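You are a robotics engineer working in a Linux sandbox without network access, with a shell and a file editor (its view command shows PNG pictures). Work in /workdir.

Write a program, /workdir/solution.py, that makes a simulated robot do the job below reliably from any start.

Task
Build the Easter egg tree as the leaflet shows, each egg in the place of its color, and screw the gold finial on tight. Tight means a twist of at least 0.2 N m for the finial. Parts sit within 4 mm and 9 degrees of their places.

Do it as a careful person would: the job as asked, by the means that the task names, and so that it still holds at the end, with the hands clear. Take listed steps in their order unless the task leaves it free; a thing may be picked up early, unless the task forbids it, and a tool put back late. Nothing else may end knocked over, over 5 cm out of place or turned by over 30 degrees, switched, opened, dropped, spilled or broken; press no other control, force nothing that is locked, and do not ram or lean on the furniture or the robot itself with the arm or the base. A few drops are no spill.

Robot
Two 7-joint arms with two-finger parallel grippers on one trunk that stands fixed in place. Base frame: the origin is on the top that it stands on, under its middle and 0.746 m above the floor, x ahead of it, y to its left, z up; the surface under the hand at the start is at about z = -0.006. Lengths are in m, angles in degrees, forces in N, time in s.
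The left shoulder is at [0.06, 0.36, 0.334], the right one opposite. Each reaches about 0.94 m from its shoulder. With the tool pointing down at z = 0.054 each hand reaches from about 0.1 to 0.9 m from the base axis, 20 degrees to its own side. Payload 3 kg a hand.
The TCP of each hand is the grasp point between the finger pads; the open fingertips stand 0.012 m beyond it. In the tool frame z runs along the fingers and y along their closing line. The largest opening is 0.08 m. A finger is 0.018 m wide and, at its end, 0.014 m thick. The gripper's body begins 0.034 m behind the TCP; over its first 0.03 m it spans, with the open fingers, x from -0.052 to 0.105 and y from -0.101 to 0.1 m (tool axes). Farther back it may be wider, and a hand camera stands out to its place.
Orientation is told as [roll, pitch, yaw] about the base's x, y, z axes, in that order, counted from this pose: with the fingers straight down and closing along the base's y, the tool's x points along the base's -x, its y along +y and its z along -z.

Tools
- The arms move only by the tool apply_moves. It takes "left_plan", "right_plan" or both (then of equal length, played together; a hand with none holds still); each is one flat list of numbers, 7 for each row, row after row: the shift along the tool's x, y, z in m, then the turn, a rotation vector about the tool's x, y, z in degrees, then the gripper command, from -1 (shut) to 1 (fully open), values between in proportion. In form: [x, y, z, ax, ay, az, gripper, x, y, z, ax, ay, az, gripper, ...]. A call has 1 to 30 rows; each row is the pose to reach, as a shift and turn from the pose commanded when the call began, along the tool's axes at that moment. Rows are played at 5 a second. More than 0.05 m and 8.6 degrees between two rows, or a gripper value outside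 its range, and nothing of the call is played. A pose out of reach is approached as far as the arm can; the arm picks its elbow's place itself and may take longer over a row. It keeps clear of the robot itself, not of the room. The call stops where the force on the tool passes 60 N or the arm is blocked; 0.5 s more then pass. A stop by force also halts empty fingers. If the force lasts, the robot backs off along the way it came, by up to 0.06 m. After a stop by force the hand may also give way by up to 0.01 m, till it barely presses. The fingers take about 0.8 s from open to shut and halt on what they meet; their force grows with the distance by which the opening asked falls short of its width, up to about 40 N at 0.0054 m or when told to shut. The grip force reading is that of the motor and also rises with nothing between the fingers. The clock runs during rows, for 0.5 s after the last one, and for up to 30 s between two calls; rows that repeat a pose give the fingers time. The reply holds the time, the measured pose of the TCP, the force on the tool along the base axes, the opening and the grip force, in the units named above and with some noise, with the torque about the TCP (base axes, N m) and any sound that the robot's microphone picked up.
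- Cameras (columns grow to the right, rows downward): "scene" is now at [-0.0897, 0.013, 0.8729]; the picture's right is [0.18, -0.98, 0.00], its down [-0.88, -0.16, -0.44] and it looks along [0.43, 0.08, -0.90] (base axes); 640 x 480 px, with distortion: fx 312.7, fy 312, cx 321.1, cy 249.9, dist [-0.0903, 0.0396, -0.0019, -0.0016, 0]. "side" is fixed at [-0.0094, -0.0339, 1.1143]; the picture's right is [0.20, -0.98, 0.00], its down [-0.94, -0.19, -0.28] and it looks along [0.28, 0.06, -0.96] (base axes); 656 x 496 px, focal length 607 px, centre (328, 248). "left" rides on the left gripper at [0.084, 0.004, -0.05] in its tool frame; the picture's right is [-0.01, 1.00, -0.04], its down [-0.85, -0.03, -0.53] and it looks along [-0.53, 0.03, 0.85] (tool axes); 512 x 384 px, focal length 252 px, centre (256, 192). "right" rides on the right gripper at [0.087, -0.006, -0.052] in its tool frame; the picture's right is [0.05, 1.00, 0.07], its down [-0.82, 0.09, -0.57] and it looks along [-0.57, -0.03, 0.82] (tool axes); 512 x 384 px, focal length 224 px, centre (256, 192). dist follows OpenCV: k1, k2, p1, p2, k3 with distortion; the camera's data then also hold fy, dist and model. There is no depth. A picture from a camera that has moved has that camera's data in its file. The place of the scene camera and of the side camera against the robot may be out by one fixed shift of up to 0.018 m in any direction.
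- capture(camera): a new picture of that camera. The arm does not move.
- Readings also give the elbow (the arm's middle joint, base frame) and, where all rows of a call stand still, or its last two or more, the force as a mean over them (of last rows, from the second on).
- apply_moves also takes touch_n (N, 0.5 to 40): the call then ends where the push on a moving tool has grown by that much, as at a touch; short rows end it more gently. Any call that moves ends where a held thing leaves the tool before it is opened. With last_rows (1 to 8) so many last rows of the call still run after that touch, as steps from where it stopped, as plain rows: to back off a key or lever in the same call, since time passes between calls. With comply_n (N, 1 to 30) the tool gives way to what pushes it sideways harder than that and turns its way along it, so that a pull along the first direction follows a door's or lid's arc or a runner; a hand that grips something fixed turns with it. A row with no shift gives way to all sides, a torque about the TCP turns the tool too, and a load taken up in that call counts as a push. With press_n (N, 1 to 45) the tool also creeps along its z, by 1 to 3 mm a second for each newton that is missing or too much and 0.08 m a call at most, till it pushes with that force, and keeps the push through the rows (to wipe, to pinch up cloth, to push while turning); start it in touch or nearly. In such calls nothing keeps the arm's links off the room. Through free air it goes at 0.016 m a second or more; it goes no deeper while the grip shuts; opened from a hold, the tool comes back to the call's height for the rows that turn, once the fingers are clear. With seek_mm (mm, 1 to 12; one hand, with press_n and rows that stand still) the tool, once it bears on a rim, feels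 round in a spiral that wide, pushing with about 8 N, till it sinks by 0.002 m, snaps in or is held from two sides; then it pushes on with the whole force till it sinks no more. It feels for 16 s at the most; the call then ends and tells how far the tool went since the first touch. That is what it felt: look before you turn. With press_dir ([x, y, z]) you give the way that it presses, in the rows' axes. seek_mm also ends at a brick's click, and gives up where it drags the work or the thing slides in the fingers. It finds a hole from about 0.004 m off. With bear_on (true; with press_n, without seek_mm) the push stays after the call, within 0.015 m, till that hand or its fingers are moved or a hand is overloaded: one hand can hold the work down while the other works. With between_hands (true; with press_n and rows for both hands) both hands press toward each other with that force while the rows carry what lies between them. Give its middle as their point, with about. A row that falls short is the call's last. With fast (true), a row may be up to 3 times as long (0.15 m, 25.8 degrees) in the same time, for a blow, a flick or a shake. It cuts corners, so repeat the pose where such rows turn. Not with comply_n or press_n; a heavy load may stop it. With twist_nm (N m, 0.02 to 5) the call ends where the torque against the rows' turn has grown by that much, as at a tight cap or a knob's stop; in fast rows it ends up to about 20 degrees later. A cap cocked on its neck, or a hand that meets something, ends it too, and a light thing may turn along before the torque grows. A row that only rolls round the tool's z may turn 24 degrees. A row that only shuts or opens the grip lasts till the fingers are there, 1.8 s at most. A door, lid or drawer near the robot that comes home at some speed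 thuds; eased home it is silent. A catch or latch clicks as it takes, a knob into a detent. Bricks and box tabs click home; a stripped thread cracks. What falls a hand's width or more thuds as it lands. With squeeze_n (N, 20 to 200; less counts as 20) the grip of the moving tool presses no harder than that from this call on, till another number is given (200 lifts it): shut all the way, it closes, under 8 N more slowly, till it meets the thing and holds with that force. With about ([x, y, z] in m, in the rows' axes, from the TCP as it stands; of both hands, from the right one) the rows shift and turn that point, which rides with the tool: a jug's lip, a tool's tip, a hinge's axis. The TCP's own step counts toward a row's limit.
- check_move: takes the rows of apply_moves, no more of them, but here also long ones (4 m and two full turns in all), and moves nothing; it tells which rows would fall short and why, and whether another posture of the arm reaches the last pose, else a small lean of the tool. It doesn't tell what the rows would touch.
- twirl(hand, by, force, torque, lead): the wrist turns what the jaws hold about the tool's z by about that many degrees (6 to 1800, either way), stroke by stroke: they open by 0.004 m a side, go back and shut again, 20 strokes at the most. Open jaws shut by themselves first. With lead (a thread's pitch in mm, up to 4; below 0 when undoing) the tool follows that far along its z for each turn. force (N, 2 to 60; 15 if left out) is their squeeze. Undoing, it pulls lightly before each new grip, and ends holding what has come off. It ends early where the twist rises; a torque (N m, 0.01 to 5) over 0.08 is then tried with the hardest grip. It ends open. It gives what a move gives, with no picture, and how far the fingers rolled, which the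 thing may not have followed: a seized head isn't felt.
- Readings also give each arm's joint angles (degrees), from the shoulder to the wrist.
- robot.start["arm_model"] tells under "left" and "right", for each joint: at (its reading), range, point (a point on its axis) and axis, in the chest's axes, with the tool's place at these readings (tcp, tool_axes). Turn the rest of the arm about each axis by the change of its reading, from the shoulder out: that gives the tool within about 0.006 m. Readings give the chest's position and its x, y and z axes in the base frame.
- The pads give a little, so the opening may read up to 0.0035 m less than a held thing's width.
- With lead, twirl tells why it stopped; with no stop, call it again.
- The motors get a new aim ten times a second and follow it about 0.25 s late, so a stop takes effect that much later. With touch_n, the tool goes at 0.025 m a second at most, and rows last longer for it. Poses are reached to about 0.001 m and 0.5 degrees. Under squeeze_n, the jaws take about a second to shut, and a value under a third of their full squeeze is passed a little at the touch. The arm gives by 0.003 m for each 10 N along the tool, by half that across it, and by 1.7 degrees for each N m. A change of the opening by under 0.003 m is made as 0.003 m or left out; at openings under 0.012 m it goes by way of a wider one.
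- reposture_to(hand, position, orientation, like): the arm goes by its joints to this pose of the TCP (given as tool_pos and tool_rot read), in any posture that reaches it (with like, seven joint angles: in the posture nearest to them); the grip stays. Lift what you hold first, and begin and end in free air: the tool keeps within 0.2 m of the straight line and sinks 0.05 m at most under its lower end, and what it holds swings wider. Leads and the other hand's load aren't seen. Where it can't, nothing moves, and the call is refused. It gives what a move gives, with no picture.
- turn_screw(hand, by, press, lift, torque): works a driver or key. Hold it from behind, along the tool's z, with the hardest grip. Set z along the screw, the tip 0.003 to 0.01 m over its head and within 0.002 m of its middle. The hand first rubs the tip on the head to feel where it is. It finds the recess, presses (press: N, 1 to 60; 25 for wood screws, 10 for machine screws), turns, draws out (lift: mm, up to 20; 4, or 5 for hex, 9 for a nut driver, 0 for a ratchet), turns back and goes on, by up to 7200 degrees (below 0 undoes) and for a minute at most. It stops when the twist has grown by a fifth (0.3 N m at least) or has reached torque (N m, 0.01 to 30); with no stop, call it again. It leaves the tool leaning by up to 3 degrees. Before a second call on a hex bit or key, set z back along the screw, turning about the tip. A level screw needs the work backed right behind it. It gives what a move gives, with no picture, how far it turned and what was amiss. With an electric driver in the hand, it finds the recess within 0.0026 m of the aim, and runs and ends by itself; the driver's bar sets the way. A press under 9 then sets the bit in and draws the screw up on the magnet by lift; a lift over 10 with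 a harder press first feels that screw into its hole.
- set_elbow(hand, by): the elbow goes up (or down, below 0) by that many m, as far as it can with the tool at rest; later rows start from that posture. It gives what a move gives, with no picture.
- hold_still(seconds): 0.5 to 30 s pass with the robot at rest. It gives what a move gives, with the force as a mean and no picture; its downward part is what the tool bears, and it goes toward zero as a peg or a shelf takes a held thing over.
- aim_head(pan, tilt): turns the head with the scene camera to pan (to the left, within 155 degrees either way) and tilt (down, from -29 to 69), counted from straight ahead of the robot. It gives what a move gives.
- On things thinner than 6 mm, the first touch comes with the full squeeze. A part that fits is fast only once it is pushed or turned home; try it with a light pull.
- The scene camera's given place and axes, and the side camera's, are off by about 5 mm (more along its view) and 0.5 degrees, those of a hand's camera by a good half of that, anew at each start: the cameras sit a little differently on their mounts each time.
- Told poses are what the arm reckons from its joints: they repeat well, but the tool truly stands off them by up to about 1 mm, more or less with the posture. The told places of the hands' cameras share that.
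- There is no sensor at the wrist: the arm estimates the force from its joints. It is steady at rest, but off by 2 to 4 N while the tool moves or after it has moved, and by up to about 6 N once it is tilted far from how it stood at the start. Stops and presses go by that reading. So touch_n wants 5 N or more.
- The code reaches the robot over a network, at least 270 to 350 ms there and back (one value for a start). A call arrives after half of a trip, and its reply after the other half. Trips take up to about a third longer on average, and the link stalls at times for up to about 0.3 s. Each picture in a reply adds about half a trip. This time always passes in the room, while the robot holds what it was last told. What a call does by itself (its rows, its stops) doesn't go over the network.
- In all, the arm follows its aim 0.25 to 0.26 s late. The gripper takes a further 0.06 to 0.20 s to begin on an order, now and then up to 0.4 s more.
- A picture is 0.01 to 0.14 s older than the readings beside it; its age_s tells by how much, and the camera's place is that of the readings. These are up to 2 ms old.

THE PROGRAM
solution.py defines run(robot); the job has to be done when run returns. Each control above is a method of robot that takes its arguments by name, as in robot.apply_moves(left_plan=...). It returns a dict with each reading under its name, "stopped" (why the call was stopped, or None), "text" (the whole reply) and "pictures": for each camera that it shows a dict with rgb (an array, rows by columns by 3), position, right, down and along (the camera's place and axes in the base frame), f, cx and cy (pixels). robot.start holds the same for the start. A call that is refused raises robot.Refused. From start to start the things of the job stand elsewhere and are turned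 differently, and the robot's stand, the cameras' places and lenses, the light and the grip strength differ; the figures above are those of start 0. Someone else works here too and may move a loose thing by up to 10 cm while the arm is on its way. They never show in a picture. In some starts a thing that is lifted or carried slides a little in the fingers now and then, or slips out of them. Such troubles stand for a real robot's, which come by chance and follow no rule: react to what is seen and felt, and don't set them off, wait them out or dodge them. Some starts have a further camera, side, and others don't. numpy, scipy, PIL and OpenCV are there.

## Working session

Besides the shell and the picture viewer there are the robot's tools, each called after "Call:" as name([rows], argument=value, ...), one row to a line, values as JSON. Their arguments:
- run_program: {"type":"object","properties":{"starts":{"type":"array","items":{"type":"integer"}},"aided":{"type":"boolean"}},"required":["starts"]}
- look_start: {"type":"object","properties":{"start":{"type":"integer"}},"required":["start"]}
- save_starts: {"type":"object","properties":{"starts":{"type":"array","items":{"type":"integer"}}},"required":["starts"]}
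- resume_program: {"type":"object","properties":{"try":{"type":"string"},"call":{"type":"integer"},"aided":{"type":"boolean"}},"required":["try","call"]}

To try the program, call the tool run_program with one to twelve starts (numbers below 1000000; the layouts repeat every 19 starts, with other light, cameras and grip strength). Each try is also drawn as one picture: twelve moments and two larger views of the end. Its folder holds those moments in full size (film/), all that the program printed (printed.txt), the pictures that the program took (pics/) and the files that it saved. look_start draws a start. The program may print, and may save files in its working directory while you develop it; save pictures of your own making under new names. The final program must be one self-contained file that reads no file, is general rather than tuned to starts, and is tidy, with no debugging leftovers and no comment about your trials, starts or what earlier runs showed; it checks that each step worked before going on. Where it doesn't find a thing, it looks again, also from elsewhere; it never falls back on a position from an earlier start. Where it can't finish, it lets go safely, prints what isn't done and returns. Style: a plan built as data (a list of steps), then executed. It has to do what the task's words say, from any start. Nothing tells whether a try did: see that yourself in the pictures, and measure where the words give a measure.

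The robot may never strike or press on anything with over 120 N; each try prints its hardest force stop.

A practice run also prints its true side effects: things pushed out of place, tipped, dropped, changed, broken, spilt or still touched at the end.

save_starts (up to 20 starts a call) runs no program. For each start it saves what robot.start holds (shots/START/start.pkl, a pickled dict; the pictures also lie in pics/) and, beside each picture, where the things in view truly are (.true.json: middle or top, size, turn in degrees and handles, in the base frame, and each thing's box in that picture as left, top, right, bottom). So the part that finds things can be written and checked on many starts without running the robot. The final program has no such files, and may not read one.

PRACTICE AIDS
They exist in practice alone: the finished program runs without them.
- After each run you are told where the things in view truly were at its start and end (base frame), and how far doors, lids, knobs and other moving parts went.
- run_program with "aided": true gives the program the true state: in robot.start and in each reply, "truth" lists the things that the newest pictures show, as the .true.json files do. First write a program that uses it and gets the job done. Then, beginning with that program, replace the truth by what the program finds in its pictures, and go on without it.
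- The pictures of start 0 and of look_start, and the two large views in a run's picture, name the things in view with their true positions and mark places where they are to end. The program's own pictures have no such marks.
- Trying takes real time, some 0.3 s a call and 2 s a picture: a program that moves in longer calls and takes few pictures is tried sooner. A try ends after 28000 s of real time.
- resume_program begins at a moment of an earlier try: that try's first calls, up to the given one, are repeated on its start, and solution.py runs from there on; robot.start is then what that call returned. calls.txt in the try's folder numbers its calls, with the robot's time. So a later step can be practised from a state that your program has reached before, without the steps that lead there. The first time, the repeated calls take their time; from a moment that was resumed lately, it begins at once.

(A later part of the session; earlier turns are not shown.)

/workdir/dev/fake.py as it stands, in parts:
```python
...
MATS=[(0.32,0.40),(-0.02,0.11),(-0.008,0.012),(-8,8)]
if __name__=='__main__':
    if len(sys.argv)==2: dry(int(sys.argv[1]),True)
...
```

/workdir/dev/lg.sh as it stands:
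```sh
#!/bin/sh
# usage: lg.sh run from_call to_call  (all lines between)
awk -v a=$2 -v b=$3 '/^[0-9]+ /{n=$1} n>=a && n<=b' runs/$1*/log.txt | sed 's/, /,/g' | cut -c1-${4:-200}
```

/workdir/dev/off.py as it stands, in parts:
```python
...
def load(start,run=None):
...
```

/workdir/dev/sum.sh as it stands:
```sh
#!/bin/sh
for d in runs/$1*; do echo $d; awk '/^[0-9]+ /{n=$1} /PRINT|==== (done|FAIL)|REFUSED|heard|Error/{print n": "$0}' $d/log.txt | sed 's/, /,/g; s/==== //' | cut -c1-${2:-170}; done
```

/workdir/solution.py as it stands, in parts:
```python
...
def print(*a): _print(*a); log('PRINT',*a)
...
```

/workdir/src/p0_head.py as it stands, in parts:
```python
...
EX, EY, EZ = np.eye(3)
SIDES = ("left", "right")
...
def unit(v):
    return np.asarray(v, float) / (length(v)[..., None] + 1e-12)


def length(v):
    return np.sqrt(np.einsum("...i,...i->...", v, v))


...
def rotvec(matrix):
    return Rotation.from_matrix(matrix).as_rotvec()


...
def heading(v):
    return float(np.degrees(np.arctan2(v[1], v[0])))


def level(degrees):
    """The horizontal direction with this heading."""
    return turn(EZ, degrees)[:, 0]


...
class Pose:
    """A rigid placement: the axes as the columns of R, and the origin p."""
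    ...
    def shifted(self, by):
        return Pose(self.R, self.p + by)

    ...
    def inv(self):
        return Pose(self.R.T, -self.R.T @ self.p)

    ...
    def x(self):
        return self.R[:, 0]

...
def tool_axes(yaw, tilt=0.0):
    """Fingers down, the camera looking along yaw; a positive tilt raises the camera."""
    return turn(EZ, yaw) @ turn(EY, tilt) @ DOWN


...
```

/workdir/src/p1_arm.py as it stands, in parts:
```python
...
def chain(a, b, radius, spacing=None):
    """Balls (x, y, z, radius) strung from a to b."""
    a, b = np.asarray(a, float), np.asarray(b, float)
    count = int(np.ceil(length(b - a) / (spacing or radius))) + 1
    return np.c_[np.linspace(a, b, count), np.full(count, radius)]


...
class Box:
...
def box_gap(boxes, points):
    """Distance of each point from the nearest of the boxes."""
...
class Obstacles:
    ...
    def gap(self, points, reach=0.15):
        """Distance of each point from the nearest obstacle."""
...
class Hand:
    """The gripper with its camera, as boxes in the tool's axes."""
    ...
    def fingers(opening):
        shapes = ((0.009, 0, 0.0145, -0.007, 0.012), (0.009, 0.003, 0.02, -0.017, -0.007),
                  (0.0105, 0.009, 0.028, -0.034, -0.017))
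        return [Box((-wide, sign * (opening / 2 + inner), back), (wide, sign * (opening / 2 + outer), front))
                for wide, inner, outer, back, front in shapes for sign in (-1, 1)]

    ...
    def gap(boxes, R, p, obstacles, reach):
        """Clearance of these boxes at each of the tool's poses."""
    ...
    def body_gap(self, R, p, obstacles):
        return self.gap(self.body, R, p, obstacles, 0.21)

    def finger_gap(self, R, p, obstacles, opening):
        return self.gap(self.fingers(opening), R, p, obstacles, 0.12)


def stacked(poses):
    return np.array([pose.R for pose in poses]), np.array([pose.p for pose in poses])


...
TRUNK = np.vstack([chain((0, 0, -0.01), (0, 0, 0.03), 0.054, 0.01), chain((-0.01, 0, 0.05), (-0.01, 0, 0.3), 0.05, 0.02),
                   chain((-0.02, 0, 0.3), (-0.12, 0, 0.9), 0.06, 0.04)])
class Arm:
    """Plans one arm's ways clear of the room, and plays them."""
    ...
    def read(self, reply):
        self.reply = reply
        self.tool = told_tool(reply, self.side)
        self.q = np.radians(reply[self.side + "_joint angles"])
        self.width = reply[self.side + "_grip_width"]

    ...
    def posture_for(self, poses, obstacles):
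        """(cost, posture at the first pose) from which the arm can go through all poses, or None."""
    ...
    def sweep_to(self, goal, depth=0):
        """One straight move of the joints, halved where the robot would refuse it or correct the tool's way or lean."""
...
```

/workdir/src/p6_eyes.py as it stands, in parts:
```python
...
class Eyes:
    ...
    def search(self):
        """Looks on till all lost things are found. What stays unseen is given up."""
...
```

```bash
cd /workdir && dev/lg.sh 033_start6 636 665 330
```

```text
636 1113.2 apply r [0.4374,-0.3204,0.3344] [0.0,0.1,6.2] F [1.7,0.8,-2.3] -0.05 w 0.0433  
637 1114.8 repos l [0.4083,0.2961,0.2263] [-17.7,38.2,23.0] F [-0.1,-0.7,-0.9] -0.13 w 0.0433 [1,-7,-5,144,29,76,10] 
638 1116.5 repos l [0.4353,0.4128,0.3343] [-0.1,0.1,8.0] F [0.8,0.5,-3.1] -0.07 w 0.0433 [-8,-30,0,148,0,62,0] 
639 1119.2 repos r [0.4176,-0.1028,0.2943] [-5.5,8.4,80.6] F [1.6,0.2,-2.4] -0.2 w 0.0433 [11,-16,28,140,-3,57,-42] 
640 1121.3 repos r [0.2424,0.1046,0.2532] [1.8,6.7,158.8] F [2.7,-0.5,-0.2] -0.11 w 0.0433 [20,-2,51,132,-6,51,-84] 
641 1123.1 repos r [0.2159,0.0684,0.1597] [11.8,-7.7,-161.2] F [2.0,-0.7,-0.8] -0.24 w 0.0433 [19,12,51,135,-13,52,-120] 
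642 1124.9 repos r [0.1661,0.0267,0.0853] [-0.1,-25.1,-117.9] F [1.7,0.7,-2.0] -0.23 w 0.0433 [17,26,54,138,-21,54,-154] 
643 capture right #125
    fit yellow egg sup 0.69 n 118 d [1.4,2.6,-2.1] 1.5
644 1128.7 apply r [0.1562,0.0095,0.0338] [0.0,-25.1,-118.2] F [1.1,0.1,0.2] -0.11 w 0.0433  
645 1130.4 apply r [0.1572,0.0098,0.0211] [0.0,-25.1,-118.2] F [1.6,0.5,0.6] -0.19 w 0.0433  ['touch']
646 1131.4 apply r [0.1568,0.0094,0.021] [0.2,-25.0,-117.7] F [3.5,1.7,2.0] -0.05 w 0.0433  
647 capture right #126
    fit yellow egg sup 0.72 n 121 d [-0.7,-0.9,-0.8] 1.2
648 1132.8 apply r [0.1568,0.0091,0.0207] [0.4,-25.0,-117.1] F [3.5,2.6,8.5] -0.21 w 0.0433  
649 1133.8 apply r [0.1568,0.0091,0.0208] [0.2,-24.7,-117.2] F [2.9,2.6,14.5] -0.11 w 0.0433  
650 1135.6 apply r [0.1554,0.0062,0.016] [-0.4,-25.1,-117.3] F [2.1,-1.0,-2.3] -0.35 w 0.0285  
651 1137.6 apply r [0.1668,0.0287,0.0843] [0.1,-24.7,-117.5] F [1.2,-1.0,-1.7] -0.27 w 0.0285  
PRINT To set the yellow egg on the shortest branch: the yellow egg cannot be put down as it sits in the hand.
652 1141.0 repos r [0.1999,0.0558,0.1458] [12.3,-12.6,-141.4] F [1.3,0.6,-2.1] -0.34 w 0.0285 [10,18,62,136,-23,56,-130] 
653 1142.5 repos r [0.223,0.0729,0.2014] [17.0,3.8,-162.1] F [2.3,0.1,-3.4] -0.31 w 0.0285 [4,8,70,134,-24,58,-107] 
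654 1143.9 repos r [0.3834,0.0629,0.2929] [14.0,28.8,-179.4] F [1.0,0.2,-3.7] -0.3 w 0.0285 [1,1,61,126,-39,59,-93] 
655 1146.1 repos r [0.5094,0.0055,0.4402] [-4.5,51.3,152.8] F [0.5,-0.8,-1.7] -0.19 w 0.0285 [9,-7,40,119,-53,59,-80] 
656 1148.6 repos r [0.5153,-0.1116,0.2418] [-1.5,44.4,138.8] F [1.7,2.1,-2.7] -0.38 w 0.0285 [29,2,10,135,-61,52,-56] 
657 1150.4 repos r [0.4305,-0.2559,0.0881] [6.8,44.6,128.1] F [3.0,-0.5,-2.1] -0.51 w 0.0285 [44,11,-15,151,-70,46,-33] 
658 1152.0 repos r [0.3091,-0.2218,0.0473] [4.3,54.5,141.3] F [2.0,-0.4,-2.1] -0.57 w 0.0285 [65,16,-11,161,-78,52,-8] 
659 1153.3 repos r [0.2496,-0.2027,0.0557] [11.5,57.9,164.4] F [2.3,-1.3,-1.5] -0.3 w 0.0285 [78,13,-6,167,-79,57,-7] 
REFUSED reposture_to it found no way there; nothing moved {'hand': 'right','position': [0.239,-0.223,0.048],'orientation': [10.754,60.339,165.128],'like': [82.365,16.126,-7.708,169.002,-80.6,57.879,-0.835]}
660 1154.7 repos r [0.2439,-0.2133,0.0511] [11.5,59.3,165.0] F [2.0,-0.7,-2.7] -0.4 w 0.0285 [78,15,-5,168,-80,58,-4] 
REFUSED reposture_to it found no way there; nothing moved {'hand': 'right','position': [0.239,-0.223,0.048],'orientation': [10.754,60.339,165.128],'like': [82.365,16.126,-7.708,169.002,-80.6,57.879,-0.835]}
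661 1156.0 repos r [0.2415,-0.2182,0.05] [11.2,59.7,165.3] F [2.7,-0.1,-3.4] -0.32 w 0.0285 [79,15,-5,168,-80,58,-2] 
REFUSED reposture_to it found no way there; nothing moved {'hand': 'right','position': [0.239,-0.223,0.048],'orientation': [10.754,60.339,165.128],'like': [82.365,16.126,-7.708,169.002,-80.6,57.879,-0.835]}
REFUSED reposture_to it found no way there; nothing moved {'hand': 'right','position': [0.24,-0.221,0.049],'orientation': [11.0,59.994,165.194],'like': [80.583,15.713,-6.404,168.751,-80.55,58.089,-1.667]}
PRINT To set the yellow egg on the shortest branch: the right arm would not go: it found no way there; nothing moved.
REFUSED reposture_to it found no way there; nothing moved {'hand': 'right','position': [0.239,-0.223,0.048],'orientation': [10.754,60.339,165.128],'like': [82.365,16.126,-7.708,169.002,-80.6,57.879,-0.835]}
REFUSED reposture_to it found no way there; nothing moved {'hand': 'right','position': [0.24,-0.221,0.049],'orientation': [11.0,59.994,165.194],'like': [80.583,15.713,-6.404,168.751,-80.55,58.089,-1.667]}
662 1158.3 repos r [0.2402,-0.2191,0.049] [11.2,59.7,165.2] F [2.3,-0.4,-2.6] -0.36 w 0.0285 [79,16,-5,168,-80,58,-2] 
REFUSED reposture_to it found no way there; nothing moved {'hand': 'right','position': [0.24,-0.221,0.049],'orientation': [11.0,59.994,165.194],'like': [80.583,15.713,-6.404,168.751,-80.55,58.089,-1.667]}
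663 1159.7 repos r [0.2403,-0.219,0.0491] [11.2,59.7,165.2] F [2.2,-0.5,-2.6] -0.34 w 0.0285 [79,16,-5,168,-80,58,-2] 
REFUSED reposture_to it found no way there; nothing moved {'hand': 'right','position': [0.24,-0.221,0.049],'orientation': [11.0,59.994,165.194],'like': [80.583,15.713,-6.404,168.751,-80.55,58.089,-1.667]}
PRINT To set the yellow egg on the shortest branch: the right arm would not go: it found no way there; nothing moved.
==== FAILED set the yellow egg on the shortest branch 37s ERR [-117.8,-44.6,-104.3] tilt 99/0
==== STEP set the green egg on the shortest branch call 663
REFUSED reposture_to it found no way there; nothing moved {'hand': 'right','position': [0.239,-0.223,0.048],'orientation': [10.754,60.339,165.128],'like': [82.365,16.126,-7.708,169.002,-80.6,57.879,-0.835]}
REFUSED reposture_to it found no way there; nothing moved {'hand': 'right','position': [0.24,-0.221,0.049],'orientation': [10.946,60.018,165.172],'like': [80.633,15.813,-6.354,168.751,-80.55,58.089,-1.517]}
664 1161.8 repos r [0.2403,-0.219,0.0491] [11.2,59.7,165.2] F [2.2,-0.7,-2.5] -0.33 w 0.0285 [79,16,-5,168,-80,58,-2] 
REFUSED reposture_to it found no way there; nothing moved {'hand': 'right','position': [0.24,-0.221,0.049],'orientation': [10.946,60.018,165.172],'like': [80.633,15.813,-6.354,168.751,-80.55,58.089,-1.517]}
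665 1163.0 repos r [0.2403,-0.219,0.0491] [11.2,59.7,165.2] F [2.2,-0.6,-2.5] -0.34 w 0.0285 [79,16,-5,168,-80,58,-2] 
REFUSED reposture_to it found no way there; nothing moved {'hand': 'right','position': [0.24,-0.221,0.049],'orientation': [10.946,60.018,165.172],'like': [80.633,15.813,-6.354,168.751,-80.55,58.089,-1.517]}
PRINT To set the green egg on the shortest branch: the right arm would not go: it found no way there; nothing moved.
REFUSED reposture_to it found no way there; nothing moved {'hand': 'right','position': [0.239,-0.223,0.048],'orientation': [10.754,60.339,165.128],'like': [82.365,16.126,-7.708,169.002,-80.6,57.879,-0.835]}
REFUSED reposture_to it found no way there; nothing moved {'hand': 'right','position': [0.24,-0.221,0.049],'orientation': [10.946,60.018,165.172],'like': [80.633,15.813,-6.354,168.751,-80.55,58.089,-1.517]}
```

View /workdir/runs/033_start6/film.png

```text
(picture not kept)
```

```bash
cd /workdir && grep -l check_move dev/*.py; grep -rh "check" runs/0*/printed.txt runs/0*/log.txt 2>/dev/null | cut -c1-400 | head; grep -h -B3 -A3 "meet the robot" runs/033_start*/log.txt | sed 's/, /,/g' | cut -c1-330 | head -70
```

```text
    fit shortest branch sup 0.76 n 111 d [0.1,-0.5,-0.1] 0.2
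    fit green egg sup 0.89 n 99 d [0.1,-0.4,0.2] 0.3
    fit short branch sup 0.80 n 143 d [0.1,-0.9,-0.4] 0.2
193 349.4 apply l [0.2616,0.3747,0.0524] [0.0,-9.9,-86.8] F [1.9,-1.5,-1.5] -0.03 w 0.0393  ["left hand out of reach,approached as far as the arm can: row 9 (row 9: the arm would meet the robot's body; short by 0.003 m and 0.0 degrees)"]
194 350.9 apply l [0.2614,0.375,0.0383] [0.0,-9.9,-86.8] F [2.5,-0.5,-2.8] 0.0 w 0.0393  
195 capture left #52
    fit shortest branch sup 0.73 n 83 d [-0.1,-0.5,-0.3] 0.3
    fit green egg sup 0.85 n 93 d [0.0,0.2,0.1] 0.4
    fit short branch sup 0.70 n 144 d [-0.2,-0.3,-0.4] 0.1
196 352.6 apply l [0.2618,0.3736,0.031] [0.0,-9.9,-86.8] F [2.0,-1.0,-2.9] 0.0 w 0.0393  ["left hand out of reach,approached as far as the arm can: row 1 (row 1: the arm would meet the robot's body; short by 0.01 m and 0.0 degrees)"]
197 353.6 apply l [0.2621,0.3725,0.0273] [0.1,-9.9,-86.8] F [2.8,0.9,-2.4] -0.1 w 0.0393  ["left hand out of reach,approached as far as the arm can: row 1 (row 1: the arm would meet the robot's body; short by 0.007 m and 0.0 degrees)"]
198 355.1 apply l [0.2622,0.3726,0.0273] [-0.4,-10.0,-86.7] F [1.8,1.3,-2.2] -0.12 w 0.0243  
199 357.6 apply l [0.2613,0.3875,0.1227] [0.3,-10.0,-86.8] F [1.7,-0.3,-3.1] -0.13 w 0.0243  
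PRINT To thread on the short branch: the left arm did not arrive: it fell short.
--
501 capture right #97
    fit pink egg sup 0.78 n 168 d [0.0,0.0,0.5] 0.5
    fit green egg sup 0.81 n 114 d [0.4,-0.4,0.7] 0.0
502 892.4 apply r [0.1757,0.2847,0.0529] [0.1,-19.9,149.8] F [-0.8,-0.6,0.7] 0.11 w 0.0432  ["right hand out of reach,approached as far as the arm can: row 8 (row 8: the arm would meet the robot's body; short by 0.004 m and 0.0 degrees)"]
503 893.9 apply r [0.176,0.2844,0.0386] [0.0,-19.9,149.8] F [0.2,0.6,2.0] 0.15 w 0.0432  
504 capture right #98
    fit green egg sup 0.71 n 155 d [-0.3,0.2,-0.5] 0.0
505 895.6 apply r [0.1759,0.2845,0.0389] [0.0,-19.9,149.8] F [0.2,0.5,2.0] 0.15 w 0.0432  ["right hand out of reach,approached as far as the arm can: row 1 (row 1: the arm would meet the robot's body; short by 0.019 m and 0.0 degrees)"]
506 896.7 apply r [0.1759,0.2845,0.0389] [0.0,-19.9,149.8] F [0.0,0.3,2.0] 0.13 w 0.0432  ["right hand out of reach,approached as far as the arm can: row 1 (row 1: the arm would meet the robot's body; short by 0.019 m and 0.0 degrees)"]
507 898.6 apply r [0.176,0.2844,0.0387] [0.0,-19.9,149.8] F [0.1,0.3,2.2] 0.14 w 0.0253  
508 901.1 apply r [0.2033,0.2673,0.141] [0.1,-19.9,149.8] F [-1.1,0.3,-1.3] 0.05 w 0.0253  
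PRINT To set the green egg on the long branch: the right arm did not arrive: it fell short.
--
534 926.8 repos r [0.2315,0.2833,0.0861] [0.0,29.9,-14.8] F [2.2,-0.2,-0.4] 0.02 w 0.0433 [28,56,48,97,-13,47,87] 
535 capture right #107
    fit pink egg sup 0.83 n 67 d [0.3,-0.1,0.4] 0.0
536 930.2 apply r [0.2084,0.2893,0.0447] [0.1,30.0,-15.1] F [2.5,-0.9,2.3] 0.01 w 0.0433  ["right hand out of reach,approached as far as the arm can: row 11 (row 11: the arm would meet the robot's body; short by 0.007 m and 0.0 degrees)"]
537 931.4 apply r [0.2087,0.2897,0.0434] [0.1,30.0,-15.1] F [2.8,-1.3,2.0] 0.03 w 0.0433  ["right hand out of reach,approached as far as the arm can: row 2 (row 2: the arm would meet the robot's body; short by 0.008 m and 0.0 degrees)"]
538 capture right #108
    fit pink egg sup 0.81 n 116 d [-0.5,-0.2,0.4] 0.0
539 932.9 apply r [0.2087,0.2896,0.0434] [0.1,30.0,-15.1] F [2.8,-1.0,2.0] 0.05 w 0.0433  ["right hand out of reach,approached as far as the arm can: row 1 (row 1: the arm would meet the robot's body; short by 0.018 m and 0.0 degrees)"]
540 933.9 apply r [0.2087,0.2896,0.0434] [0.1,30.0,-15.1] F [2.8,-0.9,2.0] 0.05 w 0.0433  ["right hand out of reach,approached as far as the arm can: row 1 (row 1: the arm would meet the robot's body; short by 0.019 m and 0.0 degrees)"]
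541 935.9 apply r [0.2087,0.2896,0.0433] [0.0,30.0,-15.1] F [2.9,-1.0,2.0] 0.04 w 0.0254  
542 938.2 apply r [0.2435,0.2804,0.1416] [0.0,30.0,-15.2] F [2.0,0.1,-0.6] -0.06 w 0.0254  
PRINT To set the pink egg on the short branch: the right arm did not arrive: it fell short.
```

```bash
cd /workdir && cat > dev/exp9.py <<'E'
import pickle,time
def run(robot):
    arms=[Arm(robot,s) for s in SIDES]; arms[0].other,arms[1].other=arms[::-1]
    for a in arms: a.sweep_to(a.rest); a.parked=True
    rng=np.random.default_rng(0); out=[]; t0=time.time()
    body=Obstacles(balls=[TRUNK]+[a.linkage.column for a in arms])
    while len(out)<500 and time.time()-t0<420:
        a=arms[rng.integers(2)]
        c=[(0.06,0.36),(0.06,-0.36),(0,0)][rng.choice(3,p=[.4,.4,.2])]
        p=np.r_[c+level(rng.uniform(-100,100))[:2]*rng.uniform(0.07,0.26),rng.uniform(0.0,0.025)]
        pose=Pose(tool_axes(rng.uniform(-150,150)+heading(p-a.linkage.shoulder),rng.uniform(-30,60)),p)
        R,P=stacked([pose]); g=min(a.hand.body_gap(R,P,body)[0],a.hand.finger_gap(R,P,body,0.044)[0])
        if not -0.005<g<0.07 or not a.posture_for([pose],Obstacles()): continue
        away=unit(np.r_[p[:2]-c,0])
        poses=[pose.shifted(0.15*EZ+0.12*away),pose.shifted(0.06*EZ+0.03*away),pose]
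        rows=np.array([[*s.p,*np.degrees(rotvec(s.R)),0.1] for s in [a.aim.inv@x for x in poses]])
        try: r=robot.check_move(**{a.side+'_plan':rows.ravel().tolist()})
        except robot.Refused as e: print('refused',e); continue
        if len(out)<6: print(r)
        out.append((a.side,[(x.R,x.p) for x in poses],r))
    pickle.dump((robot.start,out),open('probe.pkl','wb')); print(len(out),time.time()-t0)
E
cat src/p0_head.py src/p1_arm.py > solution.py; echo >> solution.py; cat dev/exp9.py >> solution.py; python -c "compile(open('solution.py').read(),'s','exec')"
```

```text
(no output)
```

Call:
run_program(starts=[6])

```text
start 6: the program ran to its end; ended at 152 s after 502 calls; force stops 0; side effects: none; picture: runs/034_start6/film.png
truly, at the start (base frame, m): longest branch middle [0.327, 0.301, 0.027], turned 98.0 degrees; spacer bead middle [0.491, -0.166, 0.019], turned -145.0 degrees; pink peg egg middle [0.437, -0.236, 0.027], turned -34.0 degrees; blue peg egg middle [0.352, -0.361, 0.013], turned 157.0 degrees; long branch middle [0.431, 0.317, 0.027], turned 94.0 degrees; spacer bead middle [0.198, 0.197, 0.019], turned -60.0 degrees; yellow peg egg middle [0.526, -0.035, 0.016], turned 38.0 degrees; green peg egg middle [0.573, -0.24, 0.013], turned 76.0 degrees; short branch middle [0.248, 0.294, 0.027], turned 86.0 degrees; spacer bead middle [0.523, -0.3, 0.019], turned 35.0 degrees; blue peg egg middle [0.315, -0.071, 0.027], turned 175.0 degrees; pink peg egg middle [0.205, 0.29, 0.027], turned 96.0 degrees; shortest branch middle [0.377, 0.292, 0.027], turned 93.0 degrees; spacer bead middle [0.205, -0.143, 0.019], turned 161.0 degrees; green peg egg middle [0.293, -0.154, 0.027], turned 21.0 degrees; yellow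 peg egg middle [0.35, -0.141, 0.027], turned 173.0 degrees
truly, at the end (base frame, m): longest branch middle [0.327, 0.301, 0.027], turned 98.0 degrees; spacer bead middle [0.491, -0.166, 0.019], turned -145.0 degrees; pink peg egg middle [0.437, -0.236, 0.027], turned -34.0 degrees; blue peg egg middle [0.352, -0.361, 0.013], turned 157.0 degrees; long branch middle [0.431, 0.317, 0.027], turned 94.0 degrees; spacer bead middle [0.198, 0.197, 0.019], turned -60.0 degrees; yellow peg egg middle [0.526, -0.035, 0.016], turned 38.0 degrees; green peg egg middle [0.573, -0.24, 0.013], turned 76.0 degrees; short branch middle [0.248, 0.294, 0.027], turned 86.0 degrees; spacer bead middle [0.523, -0.3, 0.019], turned 35.0 degrees; blue peg egg middle [0.315, -0.071, 0.027], turned 175.0 degrees; pink peg egg middle [0.205, 0.29, 0.027], turned 96.0 degrees; shortest branch middle [0.377, 0.292, 0.027], turned 93.0 degrees; spacer bead middle [0.205, -0.143, 0.019], turned 161.0 degrees; green peg egg middle [0.293, -0.154, 0.027], turned 21.0 degrees; yellow peg egg middle [0.35, -0.141, 0.027], turned 173.0 degrees
{'stopped': None, 'text': "right hand would fall short: row 2, 3 (row 2: the arm would meet the robot's body; short by 0.026 m and 0.0 degrees; another posture of the arm reaches the last pose)", 'right hand would fall short': "row 2, 3 (row 2: the arm would meet the robot's body; short by 0.026 m and 0.0 degrees; another posture of the arm reaches the last pose)", 'pictures': {}}
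{'stopped': None, 'text': 'every row is in reach', 'every row is in reach': '', 'pictures': {}}
{'stopped': None, 'text': 'left hand would fall short: row 2, 3 (row 2: joint 4 at its end (1 is at the shoulder); short by 0.019 m and 0.0 degrees; another posture of the arm reaches the last pose)', 'left hand would fall short': 'row 2, 3 (row 2: joint 4 at its end (1 is at the shoulder); short by 0.019 m and 0.0 degrees; another posture of the arm reaches the last pose)', 'pictures': {}}
{'stopped': None, 'text': 'every row is in reach', 'every row is in reach': '', 'pictures': {}}
{'stopped': None, 'text': 'every row is in reach', 'every row is in reach': '', 'pictures': {}}
{'stopped': None, 'text': 'every row is in reach', 'every row is in reach': '', 'pictures': {}}
500 160.44805431365967
```

```bash
cd /workdir && cat > dev/pr.py <<'E'
from dev.st import *
import re,collections
start,out=pickle.load(open('runs/034_start6/probe.pkl','rb'))
rb=Rb(); rb.start=start
arms={s:Arm(rb,s) for s in SIDES}
print(collections.Counter(re.sub(r'[0-9.]+','#',r['text']).replace('left','').replace('right','') for _,_,r in out).most_common())
rows=[]
for side,poses,r in out:
    a=arms[side]; pose=Pose(*poses[2]); R,P=stacked([pose]); t=r['text']
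    c=min([(0.06,0.36),(0.06,-0.36),(0,0)],key=lambda c:length(pose.p[:2]-c))
    body=Obstacles(balls=[TRUNK]+[x.linkage.column for x in arms.values()])
    g=[a.hand.gap([b],R,P,body,0.3)[0] for b in a.hand.body]+[a.hand.finger_gap(R,P,body,0.044)[0]]
    m=re.search(r"row (\d): the arm would meet the robot's body; short by ([0-9.]+)",t)
    kind='trunk' if c==(0,0) else 'own' if c[1]*a.sign>0 else 'other'
    rows.append((kind,min(g),int(np.argmin(g)),m and (m[1],m[2]),'another' in t,'in reach' in t,pose,g))
if __name__=='__main__':
  for kind in 'trunk','own','other':
    print(kind)
    for lo in range(-5,70,5):
        S=[r for r in rows if r[0]==kind and lo<=r[1]*1000<lo+5]
        print('  ',lo,'ok',sum(r[5] for r in S),'body',[(r[2],)+r[3]+('A',)*r[4] for r in S if r[3]].__repr__().replace("'",'').replace(' ',''))
E
python -m dev.pr
```

```text
[('every row is in reach', 251), (" hand would fall short: row #, #, # (row #: the arm would meet the robot's body; short by # m and # degrees; another posture of the arm reaches the last pose)", 33), (' hand would fall short: row #, # (row #: joint # at its end (# is at the shoulder); short by # m and # degrees; another posture of the arm reaches the last pose)', 23), (' hand would fall short: row #, #, # (row #: the arm would meet the other arm; short by # m and # degrees; another posture of the arm reaches the last pose)', 19), (" hand would fall short: row # (row #: the arm would meet the robot's body; short by # m and # degrees; no clear posture reaches the last pose from here; it does with the tool turned by [-#, #, #] degrees about the base axes)", 17), (' hand would fall short: row #, #, # (row #: joint #, # at its end (# is at the shoulder); short by # m and # degrees; another posture of the arm reaches the last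 pose)', 16), (" hand would fall short: row #, # (row #: the arm would meet the robot's body; short by # m and # degrees; another posture of the arm reaches the last pose)", 10), (' hand would fall short: row #, # (row #: joint # at its end (# is at the shoulder); short by # m and # degrees; no clear posture reaches the last pose from here; it does with the tool turned by [-#, #, #] degrees about the base axes)', 9), (' hand would fall short: row #, #, # (row #: joint # at its end (# is at the shoulder); short by # m and # degrees; another posture of the arm reaches the last pose)', 7), (' hand would fall short: row #, #, # (row #: the arm would meet the other arm; short by # m and # degrees; no clear posture reaches the last pose from here; it does with the tool turned by [-#, #, #] degrees about the base axes)', 6), (" hand would fall short: row #, # (row #: the arm would meet the robot's body; short by # m and # degrees; no clear posture reaches the last pose from here; it does with the tool turned by [-#, #, #] degrees about the base axes)", 6), (" hand would fall short: row # (row #: the arm would meet the robot's body; short by # m and # degrees; another posture of the arm reaches the last pose)", 6), (' hand would fall short: row #, # (row #: joint # at its end (# is at the shoulder); short by # m and # degrees; no clear posture reaches the last pose from here; it does with the tool turned by [#, #, #] degrees about the base axes)', 5), (' hand would fall short: row #, # (row #: joint # at its end (# is at the shoulder); short by # m and # degrees; no clear posture reaches the last pose from here; it does with the tool turned by [-#, #, -#] degrees about the base axes)', 5), (' hand would fall short: row #, # (row #: joint #, # at its end (# is at the shoulder); short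 by # m and # degrees; no clear posture reaches the last pose from here; it does with the tool turned by [-#, #, #] degrees about the base axes)', 4), (" hand would fall short: row # (row #: the arm would meet the robot's body; short by # m and # degrees; no clear posture reaches the last pose from here; it does with the tool turned by [#, #, #] degrees about the base axes)", 4), (' hand would fall short: row #, # (row #: joint # at its end (# is at the shoulder); short by # m and # degrees; no clear posture reaches the last pose from here; it does with the tool turned by [#, #, -#] degrees about the base axes)', 4), (" hand would fall short: row #, #, # (row #: the arm would meet the robot's body; short by # m and # degrees; no clear posture reaches the last pose from here; it does with the tool turned by [-#, #, #] degrees about the base axes)", 4), (" hand would fall short: row #, #, # (row #: the arm would meet the robot's body; short by # m and # degrees; no clear posture reaches the last pose from here; it does with the tool turned by [-#, -#, #] degrees about the base axes)", 4), (" hand would fall short: row # (row #: the arm would meet the robot's body; short by # m and # degrees; no clear posture reaches the last pose from here; it does with the tool turned by [-#, #, -#] degrees about the base axes)", 4), (" hand would fall short: row # (row #: the arm would meet the robot's body; short by # m and # degrees; no clear posture reaches the last pose from here; it does with the tool turned by [#, #, -#] degrees about the base axes)", 3), (" hand would fall short: row # (row #: the arm would meet the robot's body; short by # m and # degrees; no clear posture reaches the last pose from here; it does with the tool turned by [-#, -#, #] degrees about the base axes)",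 3), (' hand would fall short: row # (row #: joint # at its end (# is at the shoulder); short by # m and # degrees; another posture of the arm reaches the last pose)', 3), (" hand would fall short: row #, #, # (row #: the arm would meet the robot's body; short by # m and # degrees; no clear posture reaches the last pose from here; it does with the tool turned by [#, #, -#] degrees about the base axes)", 3), (' hand would fall short: row # (row #: joint #, # at its end (# is at the shoulder); short by # m and # degrees; another posture of the arm reaches the last pose)', 3), (" hand would fall short: row #, # (row #: the arm would meet the robot's body; short by # m and # degrees; no clear posture reaches the last pose from here; it does with the tool turned by [#, #, -#] degrees about the base axes)", 3), (" hand would fall short: row #, #, # (row #: the arm would meet the robot's body; short by # m and # degrees; no clear posture reaches the last pose from here; it does with the tool turned by [#, #, #] degrees about the base axes)", 3), (" hand would fall short: row # (row #: the arm would meet the robot's body; short by # m and # degrees; no clear posture reaches the last pose from here)", 3), (' hand would fall short: row #, #, # (row #: joint # at its end (# is at the shoulder); short by # m and # degrees; no clear posture reaches the last pose from here; it does with the tool turned by [#, #, -#] degrees about the base axes)', 2), (" hand would fall short: row #, # (row #: the arm would meet the robot's body; short by # m and # degrees; no clear posture reaches the last pose from here; it does with the tool turned by [-#, #, -#] degrees about the base axes)", 2), (" hand would fall short: row #, # (row #: the arm would meet the robot's body; short by # m and # degrees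; no clear posture reaches the last pose from here; it does with the tool turned by [#, #, #] degrees about the base axes)", 2), (' hand would fall short: row #, #, # (row #: the arm would meet the other arm; short by # m and # degrees; no clear posture reaches the last pose from here)', 2), (' hand would fall short: row #, #, # (row #: joint #, # at its end (# is at the shoulder); short by # m and # degrees; no clear posture reaches the last pose from here; it does with the tool turned by [#, #, #] degrees about the base axes)', 2), (' hand would fall short: row #, #, # (row #: joint #, # at its end (# is at the shoulder); short by # m and # degrees; no clear posture reaches the last pose from here; it does with the tool turned by [-#, -#, -#] degrees about the base axes)', 2), (' hand would fall short: row #, #, # (row #: the arm would meet the other arm; short by # m and # degrees; no clear posture reaches the last pose from here; it does with the tool turned by [-#, -#, #] degrees about the base axes)', 2), (' hand would fall short: row #, # (row #: the arm would meet the other arm; short by # m and # degrees; another posture of the arm reaches the last pose)', 2), (' hand would fall short: row #, #, # (row #: the arm would meet the other arm; short by # m and # degrees; no clear posture reaches the last pose from here; it does with the tool turned by [#, #, -#] degrees about the base axes)', 2), (" hand would fall short: row #, #, # (row #: the arm would meet the robot's body; short by # m and # degrees; no clear posture reaches the last pose from here; it does with the tool turned by [#, -#, #] degrees about the base axes)", 2), (' hand would fall short: row #, #, # (row #: joint #, #, # at its end (# is at the shoulder); short by # m and # degrees; another posture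 of the arm reaches the last pose)', 2), (' hand would fall short: row #, # (row #: joint #, # at its end (# is at the shoulder); short by # m and # degrees; no clear posture reaches the last pose from here; it does with the tool turned by [#, #, #] degrees about the base axes)', 1), (' hand would fall short: row #, #, # (row #: the arm would meet the other arm; short by # m and # degrees; no clear posture reaches the last pose from here; it does with the tool turned by [#, -#, -#] degrees about the base axes)', 1), (' hand would fall short: row # (row #: joint # at its end (# is at the shoulder); short by # m and # degrees; no clear posture reaches the last pose from here; it does with the tool turned by [#, #, #] degrees about the base axes)', 1), (" hand would fall short: row #, # (row #: the arm would meet the robot's body; short by # m and # degrees; no clear posture reaches the last pose from here; it does with the tool turned by [#, -#, #] degrees about the base axes)", 1), (' hand would fall short: row #, # (row #: joint #, # at its end (# is at the shoulder); short by # m and # degrees; no clear posture reaches the last pose from here)', 1), (' hand would fall short: row #, #, # (row #: joint #, # at its end (# is at the shoulder); short by # m and # degrees; no clear posture reaches the last pose from here; it does with the tool turned by [-#, -#, #] degrees about the base axes)', 1), (' hand would fall short: row #, # (row #: the arm would meet the other arm; short by # m and # degrees; no clear posture reaches the last pose from here; it does with the tool turned by [-#, #, #] degrees about the base axes)', 1), (' hand would fall short: row #, #, # (row #: joint # at its end (# is at the shoulder); short by # m and # degrees; no clear posture reaches the last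 pose from here; it does with the tool turned by [-#, #, #] degrees about the base axes)', 1), (' hand would fall short: row #, # (row #: joint # at its end (# is at the shoulder); short by # m and # degrees; no clear posture reaches the last pose from here; it does with the tool turned by [-#, -#, -#] degrees about the base axes)', 1), (' hand would fall short: row #, # (row #: joint #, # at its end (# is at the shoulder); short by # m and # degrees; no clear posture reaches the last pose from here; it does with the tool turned by [-#, -#, #] degrees about the base axes)', 1), (" hand would fall short: row #, # (row #: the arm would meet the robot's body; short by # m and # degrees; no clear posture reaches the last pose from here)", 1), (' hand would fall short: row #, #, # (row #: joint #, # at its end (# is at the shoulder); short by # m and # degrees; no clear posture reaches the last pose from here; it does with the tool turned by [-#, #, -#] degrees about the base axes)', 1), (' hand would fall short: row # (row #: the arm would meet the other arm; short by # m and # degrees; another posture of the arm reaches the last pose)', 1), (" hand would fall short: row #, #, # (row #: the arm would meet the robot's body; short by # m and # degrees; no clear posture reaches the last pose from here; it does with the tool turned by [-#, #, -#] degrees about the base axes)", 1), (" hand would fall short: row #, #, # (row #: the arm would meet the robot's body; short by # m and # degrees; no clear posture reaches the last pose from here; it does with the tool turned by [-#, -#, -#] degrees about the base axes)", 1), (' hand would fall short: row #, # (row #: joint #, # at its end (# is at the shoulder); short by # m and # degrees; another posture of the arm reaches the last pose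)', 1), (' hand would fall short: row #, # (row #: the arm would meet the other arm; short by # m and # degrees; no clear posture reaches the last pose from here; it does with the tool turned by [-#, #, -#] degrees about the base axes)', 1)]
trunk
   -5 ok 3 body [(1,1,0.088,A),(3,1,0.075,A),(0,1,0.283),(0,1,0.183)]
   0 ok 7 body [(0,1,0.069,A),(4,1,0.296,A),(0,1,0.093),(6,1,0.104,A),(0,1,0.054),(4,1,0.281,A),(0,1,0.155,A),(6,1,0.203,A),(0,2,0.081,A),(0,1,0.136,A)]
   5 ok 6 body [(4,1,0.176,A),(0,1,0.32),(0,1,0.219)]
   10 ok 4 body [(6,1,0.084,A),(0,3,0.043,A),(0,3,0.026),(0,1,0.173)]
   15 ok 4 body [(4,3,0.01,A),(0,1,0.18),(0,1,0.025)]
   20 ok 4 body [(0,2,0.106,A),(0,3,0.05,A),(1,1,0.174,A)]
   25 ok 3 body [(0,1,0.177,A)]
   30 ok 13 body [(3,1,0.212,A),(0,3,0.045,A)]
   35 ok 6 body [(3,1,0.12,A)]
   40 ok 5 body [(0,1,0.11,A),(1,1,0.025,A)]
   45 ok 5 body []
   50 ok 5 body []
   55 ok 5 body [(0,3,0.007,A)]
   60 ok 3 body [(0,1,0.196,A)]
   65 ok 3 body []
own
   -5 ok 1 body [(0,3,0.021),(4,3,0.043),(3,1,0.199),(0,2,0.077),(4,2,0.057),(0,2,0.036)]
   0 ok 0 body [(4,2,0.095),(0,2,0.083),(0,2,0.03),(4,3,0.047),(6,2,0.013),(4,3,0.046),(0,2,0.095),(4,3,0.046),(0,1,0.218),(0,1,0.071,A),(0,3,0.024)]
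   5 ok 2 body [(0,2,0.072),(0,2,0.082),(4,3,0.025),(0,3,0.029),(0,1,0.204),(0,2,0.038,A),(0,3,0.007),(0,3,0.039),(0,3,0.029),(0,1,0.172),(0,3,0.04)]
   10 ok 5 body [(6,1,0.137),(0,1,0.136),(4,3,0.007),(0,3,0.022),(6,3,0.05)]
   15 ok 7 body [(0,2,0.042,A),(4,3,0.008),(0,1,0.355,A),(0,3,0.011),(0,3,0.007)]
   20 ok 8 body [(0,1,0.025),(4,3,0.012),(4,3,0.015),(4,3,0.024)]
   25 ok 11 body [(0,1,0.17,A),(0,2,0.119,A),(0,2,0.077,A),(4,2,0.024)]
   30 ok 9 body [(0,1,0.074,A)]
   35 ok 12 body [(0,1,0.041,A),(4,1,0.339,A)]
   40 ok 7 body []
   45 ok 15 body [(0,2,0.046,A),(0,1,0.092,A)]
   50 ok 14 body [(0,2,0.026,A),(6,1,0.07,A)]
   55 ok 16 body [(1,2,0.008,A)]
   60 ok 15 body []
   65 ok 13 body []
other
   -5 ok 0 body [(0,2,0.011),(4,3,0.061),(0,3,0.07)]
   0 ok 0 body [(0,3,0.047),(4,3,0.068),(0,1,0.21,A)]
   5 ok 1 body [(1,3,0.045),(0,3,0.032),(1,1,0.296)]
   10 ok 0 body [(0,3,0.024),(0,3,0.034),(0,1,0.127),(4,3,0.043),(0,1,0.142)]
   15 ok 3 body [(0,1,0.164),(0,3,0.006),(4,3,0.015)]
   20 ok 2 body [(0,1,0.219,A),(4,3,0.011)]
   25 ok 3 body [(0,1,0.245,A),(0,2,0.064)]
   30 ok 2 body []
   35 ok 9 body [(0,1,0.203,A)]
   40 ok 7 body []
   45 ok 6 body [(0,1,0.183,A),(0,1,0.138,A),(1,1,0.326,A)]
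   50 ok 1 body [(1,1,0.277,A)]
   55 ok 2 body []
   60 ok 3 body [(0,1,0.151,A)]
   65 ok 1 body []
```

```bash
cd /workdir && sed -i '/^print(collections/d' dev/pr.py && cat > dev/pr2.py <<'E'
from dev.pr import *
def pts(a):
    P=[]
    for k,b in enumerate(a.hand.body+Hand.fingers(0.044)):
        c=b.corners.reshape(2,2,2,3); t=np.linspace(0,1,7)
        w=np.stack([1-t,t],1); P.append(np.einsum('ai,bj,ck,ijkx->abcx',w,w,w,c).reshape(-1,3))
    return np.array(P)
H={s:pts(a) for s,a in arms.items()}
D=[]
for (side,poses,r),row in zip(out,rows):
    t=r['text']; pose=row[6]
    if row[0]=='trunk': continue
    ok='in reach' in t or 'another' in t
    if not ok and "robot's body" not in t: continue
    W=pose(H[side]); W[...,1]=np.abs(W[...,1])-0.36; W[...,0]-=0.06
    D.append((ok,W,row[0],row[1]))
print(len(D),sum(d[0] for d in D))
lab=np.array([d[0] for d in D])
def score(g,name):
    ths=np.arange(-0.02,0.06,0.001); e=[((g>t)!=lab).sum() for t in ths]; k=np.argmin(e)
    return e[k],round(ths[k],3),'max bad %.3f min ok %.3f'%(g[~lab].max(),g[lab].min()),name
print(score(np.array([d[3] for d in D]),'mine'))
res=[]
for xf in (0.06,0.072,0.085):
  for yw in (0.06,0.075,0.095,0.11):
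    for zt in (0.06,0.09,0.11,0.14,0.2):
        B=[Box((-0.155,-yw,0),(xf,yw,zt))]; col=Obstacles(balls=[chain((0,0,0),(0,0,0.33),0.06,0.01)])
        g=np.array([min(box_gap(B,d[1]).min(),col.gap(d[1]).min()) for d in D]); res.append(score(g,(xf,yw,zt)))
for r in sorted(res)[:6]: print(r)
for r0 in (0.06,0.07,0.08,0.09,0.1):
  for r1 in (0.05,0.06,0.07):
    col=Obstacles(balls=[np.c_[np.zeros((15,2)),np.linspace(0,0.14,15),np.linspace(r0,r1,15)],chain((0,0,0),(0,0,0.33),0.06,0.01)])
    print(score(np.array([col.gap(d[1]).min() for d in D]),(r0,r1)))
E
python -m dev.pr2
```

```text
307 250
(np.int64(31), np.float64(0.014), 'max bad 0.028 min ok -0.001', 'mine')
(np.int64(25), np.float64(0.018), 'max bad 0.033 min ok 0.005', (0.06, 0.06, 0.09))
(np.int64(26), np.float64(-0.004), 'max bad 0.023 min ok -0.017', (0.085, 0.06, 0.11))
(np.int64(27), np.float64(0.009), 'max bad 0.023 min ok -0.004', (0.072, 0.06, 0.11))
(np.int64(27), np.float64(0.009), 'max bad 0.023 min ok -0.004', (0.072, 0.06, 0.14))
(np.int64(27), np.float64(0.009), 'max bad 0.023 min ok -0.006', (0.072, 0.06, 0.2))
(np.int64(28), np.float64(-0.007), 'max bad 0.008 min ok -0.017', (0.085, 0.075, 0.11))
(np.int64(19), np.float64(0.033), 'max bad 0.042 min ok 0.010', (0.06, 0.05))
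(np.int64(19), np.float64(0.033), 'max bad 0.042 min ok 0.010', (0.06, 0.06))
(np.int64(20), np.float64(0.02), 'max bad 0.037 min ok 0.000', (0.06, 0.07))
(np.int64(21), np.float64(0.028), 'max bad 0.042 min ok 0.010', (0.07, 0.05))
(np.int64(20), np.float64(0.026), 'max bad 0.037 min ok 0.007', (0.07, 0.06))
(np.int64(19), np.float64(0.023), 'max bad 0.032 min ok 0.000', (0.07, 0.07))
(np.int64(25), np.float64(0.018), 'max bad 0.035 min ok 0.004', (0.08, 0.05))
(np.int64(23), np.float64(0.018), 'max bad 0.032 min ok 0.002', (0.08, 0.06))
(np.int64(20), np.float64(0.016), 'max bad 0.027 min ok -0.003', (0.08, 0.07))
(np.int64(25), np.float64(0.013), 'max bad 0.030 min ok -0.006', (0.09, 0.05))
(np.int64(24), np.float64(0.011), 'max bad 0.025 min ok -0.006', (0.09, 0.06))
(np.int64(23), np.float64(0.008), 'max bad 0.022 min ok -0.008', (0.09, 0.07))
(np.int64(27), np.float64(0.004), 'max bad 0.025 min ok -0.016', (0.1, 0.05))
(np.int64(24), np.float64(0.003), 'max bad 0.020 min ok -0.016', (0.1, 0.06))
(np.int64(24), np.float64(0.001), 'max bad 0.015 min ok -0.016', (0.1, 0.07))
```

```bash
cd /workdir && dev/sum.sh 033_start4 200 | tail -22; ls runs/033_start4/*.pkl | tr '\n' ' '
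```

```text
233: done thread on the short branch 35s ERR [0.5,0.6,-0.4] tilt 0/0 yaw -83.7/-84.0
256: done thread a bead on the short branch 33s ERR [1.4,-1.3,-0.5] tilt 0/180
271: PRINT The shortest branch is hard to make out in the hand.
273: PRINT The shortest branch is hard to make out in the hand.
281: done thread on the shortest branch 39s ERR [-0.5,-0.7,-0.3] tilt 0/0 yaw 6.5/-174.0
312: done thread a bead on the shortest branch 45s ERR [0.4,-0.2,-0.4] tilt 0/0
421: PRINT The finial takes 0.55 N m after 5.7 turns.
434: done screw the finial on tight 652s 
459: done set the blue egg on the longest branch 46s ERR [-0.0,-0.8,0.2] tilt 0/0
492: done set the pink egg on the longest branch 61s ERR [1.1,-0.3,0.9] tilt 0/0
518: done set the green egg on the long branch 50s ERR [-0.3,0.2,0.5] tilt 0/0
542: done set the yellow egg on the long branch 48s ERR [-0.0,1.2,1.0] tilt 0/0
564: done set the pink egg on the short branch 45s ERR [0.6,-1.5,-0.4] tilt 0/0
585: PRINT To set the blue egg on the short branch: the blue egg is out of the hands' reach.
585: PRINT To set the blue egg on the short branch: the blue egg is out of the hands' reach.
585: PRINT To set the blue egg on the short branch: the blue egg is out of the hands' reach.
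585: FAILED set the blue egg on the short branch 30s 
610: done set the yellow egg on the shortest branch 50s ERR [1.2,-0.5,0.1] tilt 0/0
635: done set the green egg on the shortest branch 51s ERR [-1.1,0.3,0.1] tilt 0/0
643: done look the tree over 9s 
645: PRINT Not done: set the blue egg on the short branch
646: PRINT wall 1521 robot 1401 calls 646 rss 359
runs/033_start4/shots.pkl runs/033_start4/state_111.pkl runs/033_start4/state_138.pkl runs/033_start4/state_163.pkl runs/033_start4/state_187.pkl runs/033_start4/state_210.pkl runs/033_start4/state_233.pkl runs/033_start4/state_256.pkl runs/033_start4/state_281.pkl runs/033_start4/state_312.pkl runs/033_start4/state_434.pkl runs/033_start4/state_459.pkl runs/033_start4/state_492.pkl runs/033_start4/state_518.pkl runs/033_start4/state_542.pkl runs/033_start4/state_564.pkl runs/033_start4/state_585.pkl runs/033_start4/state_610.pkl runs/033_start4/state_635.pkl runs/033_start4/state_66.pkl 
```

View /workdir/runs/033_start4/film.png

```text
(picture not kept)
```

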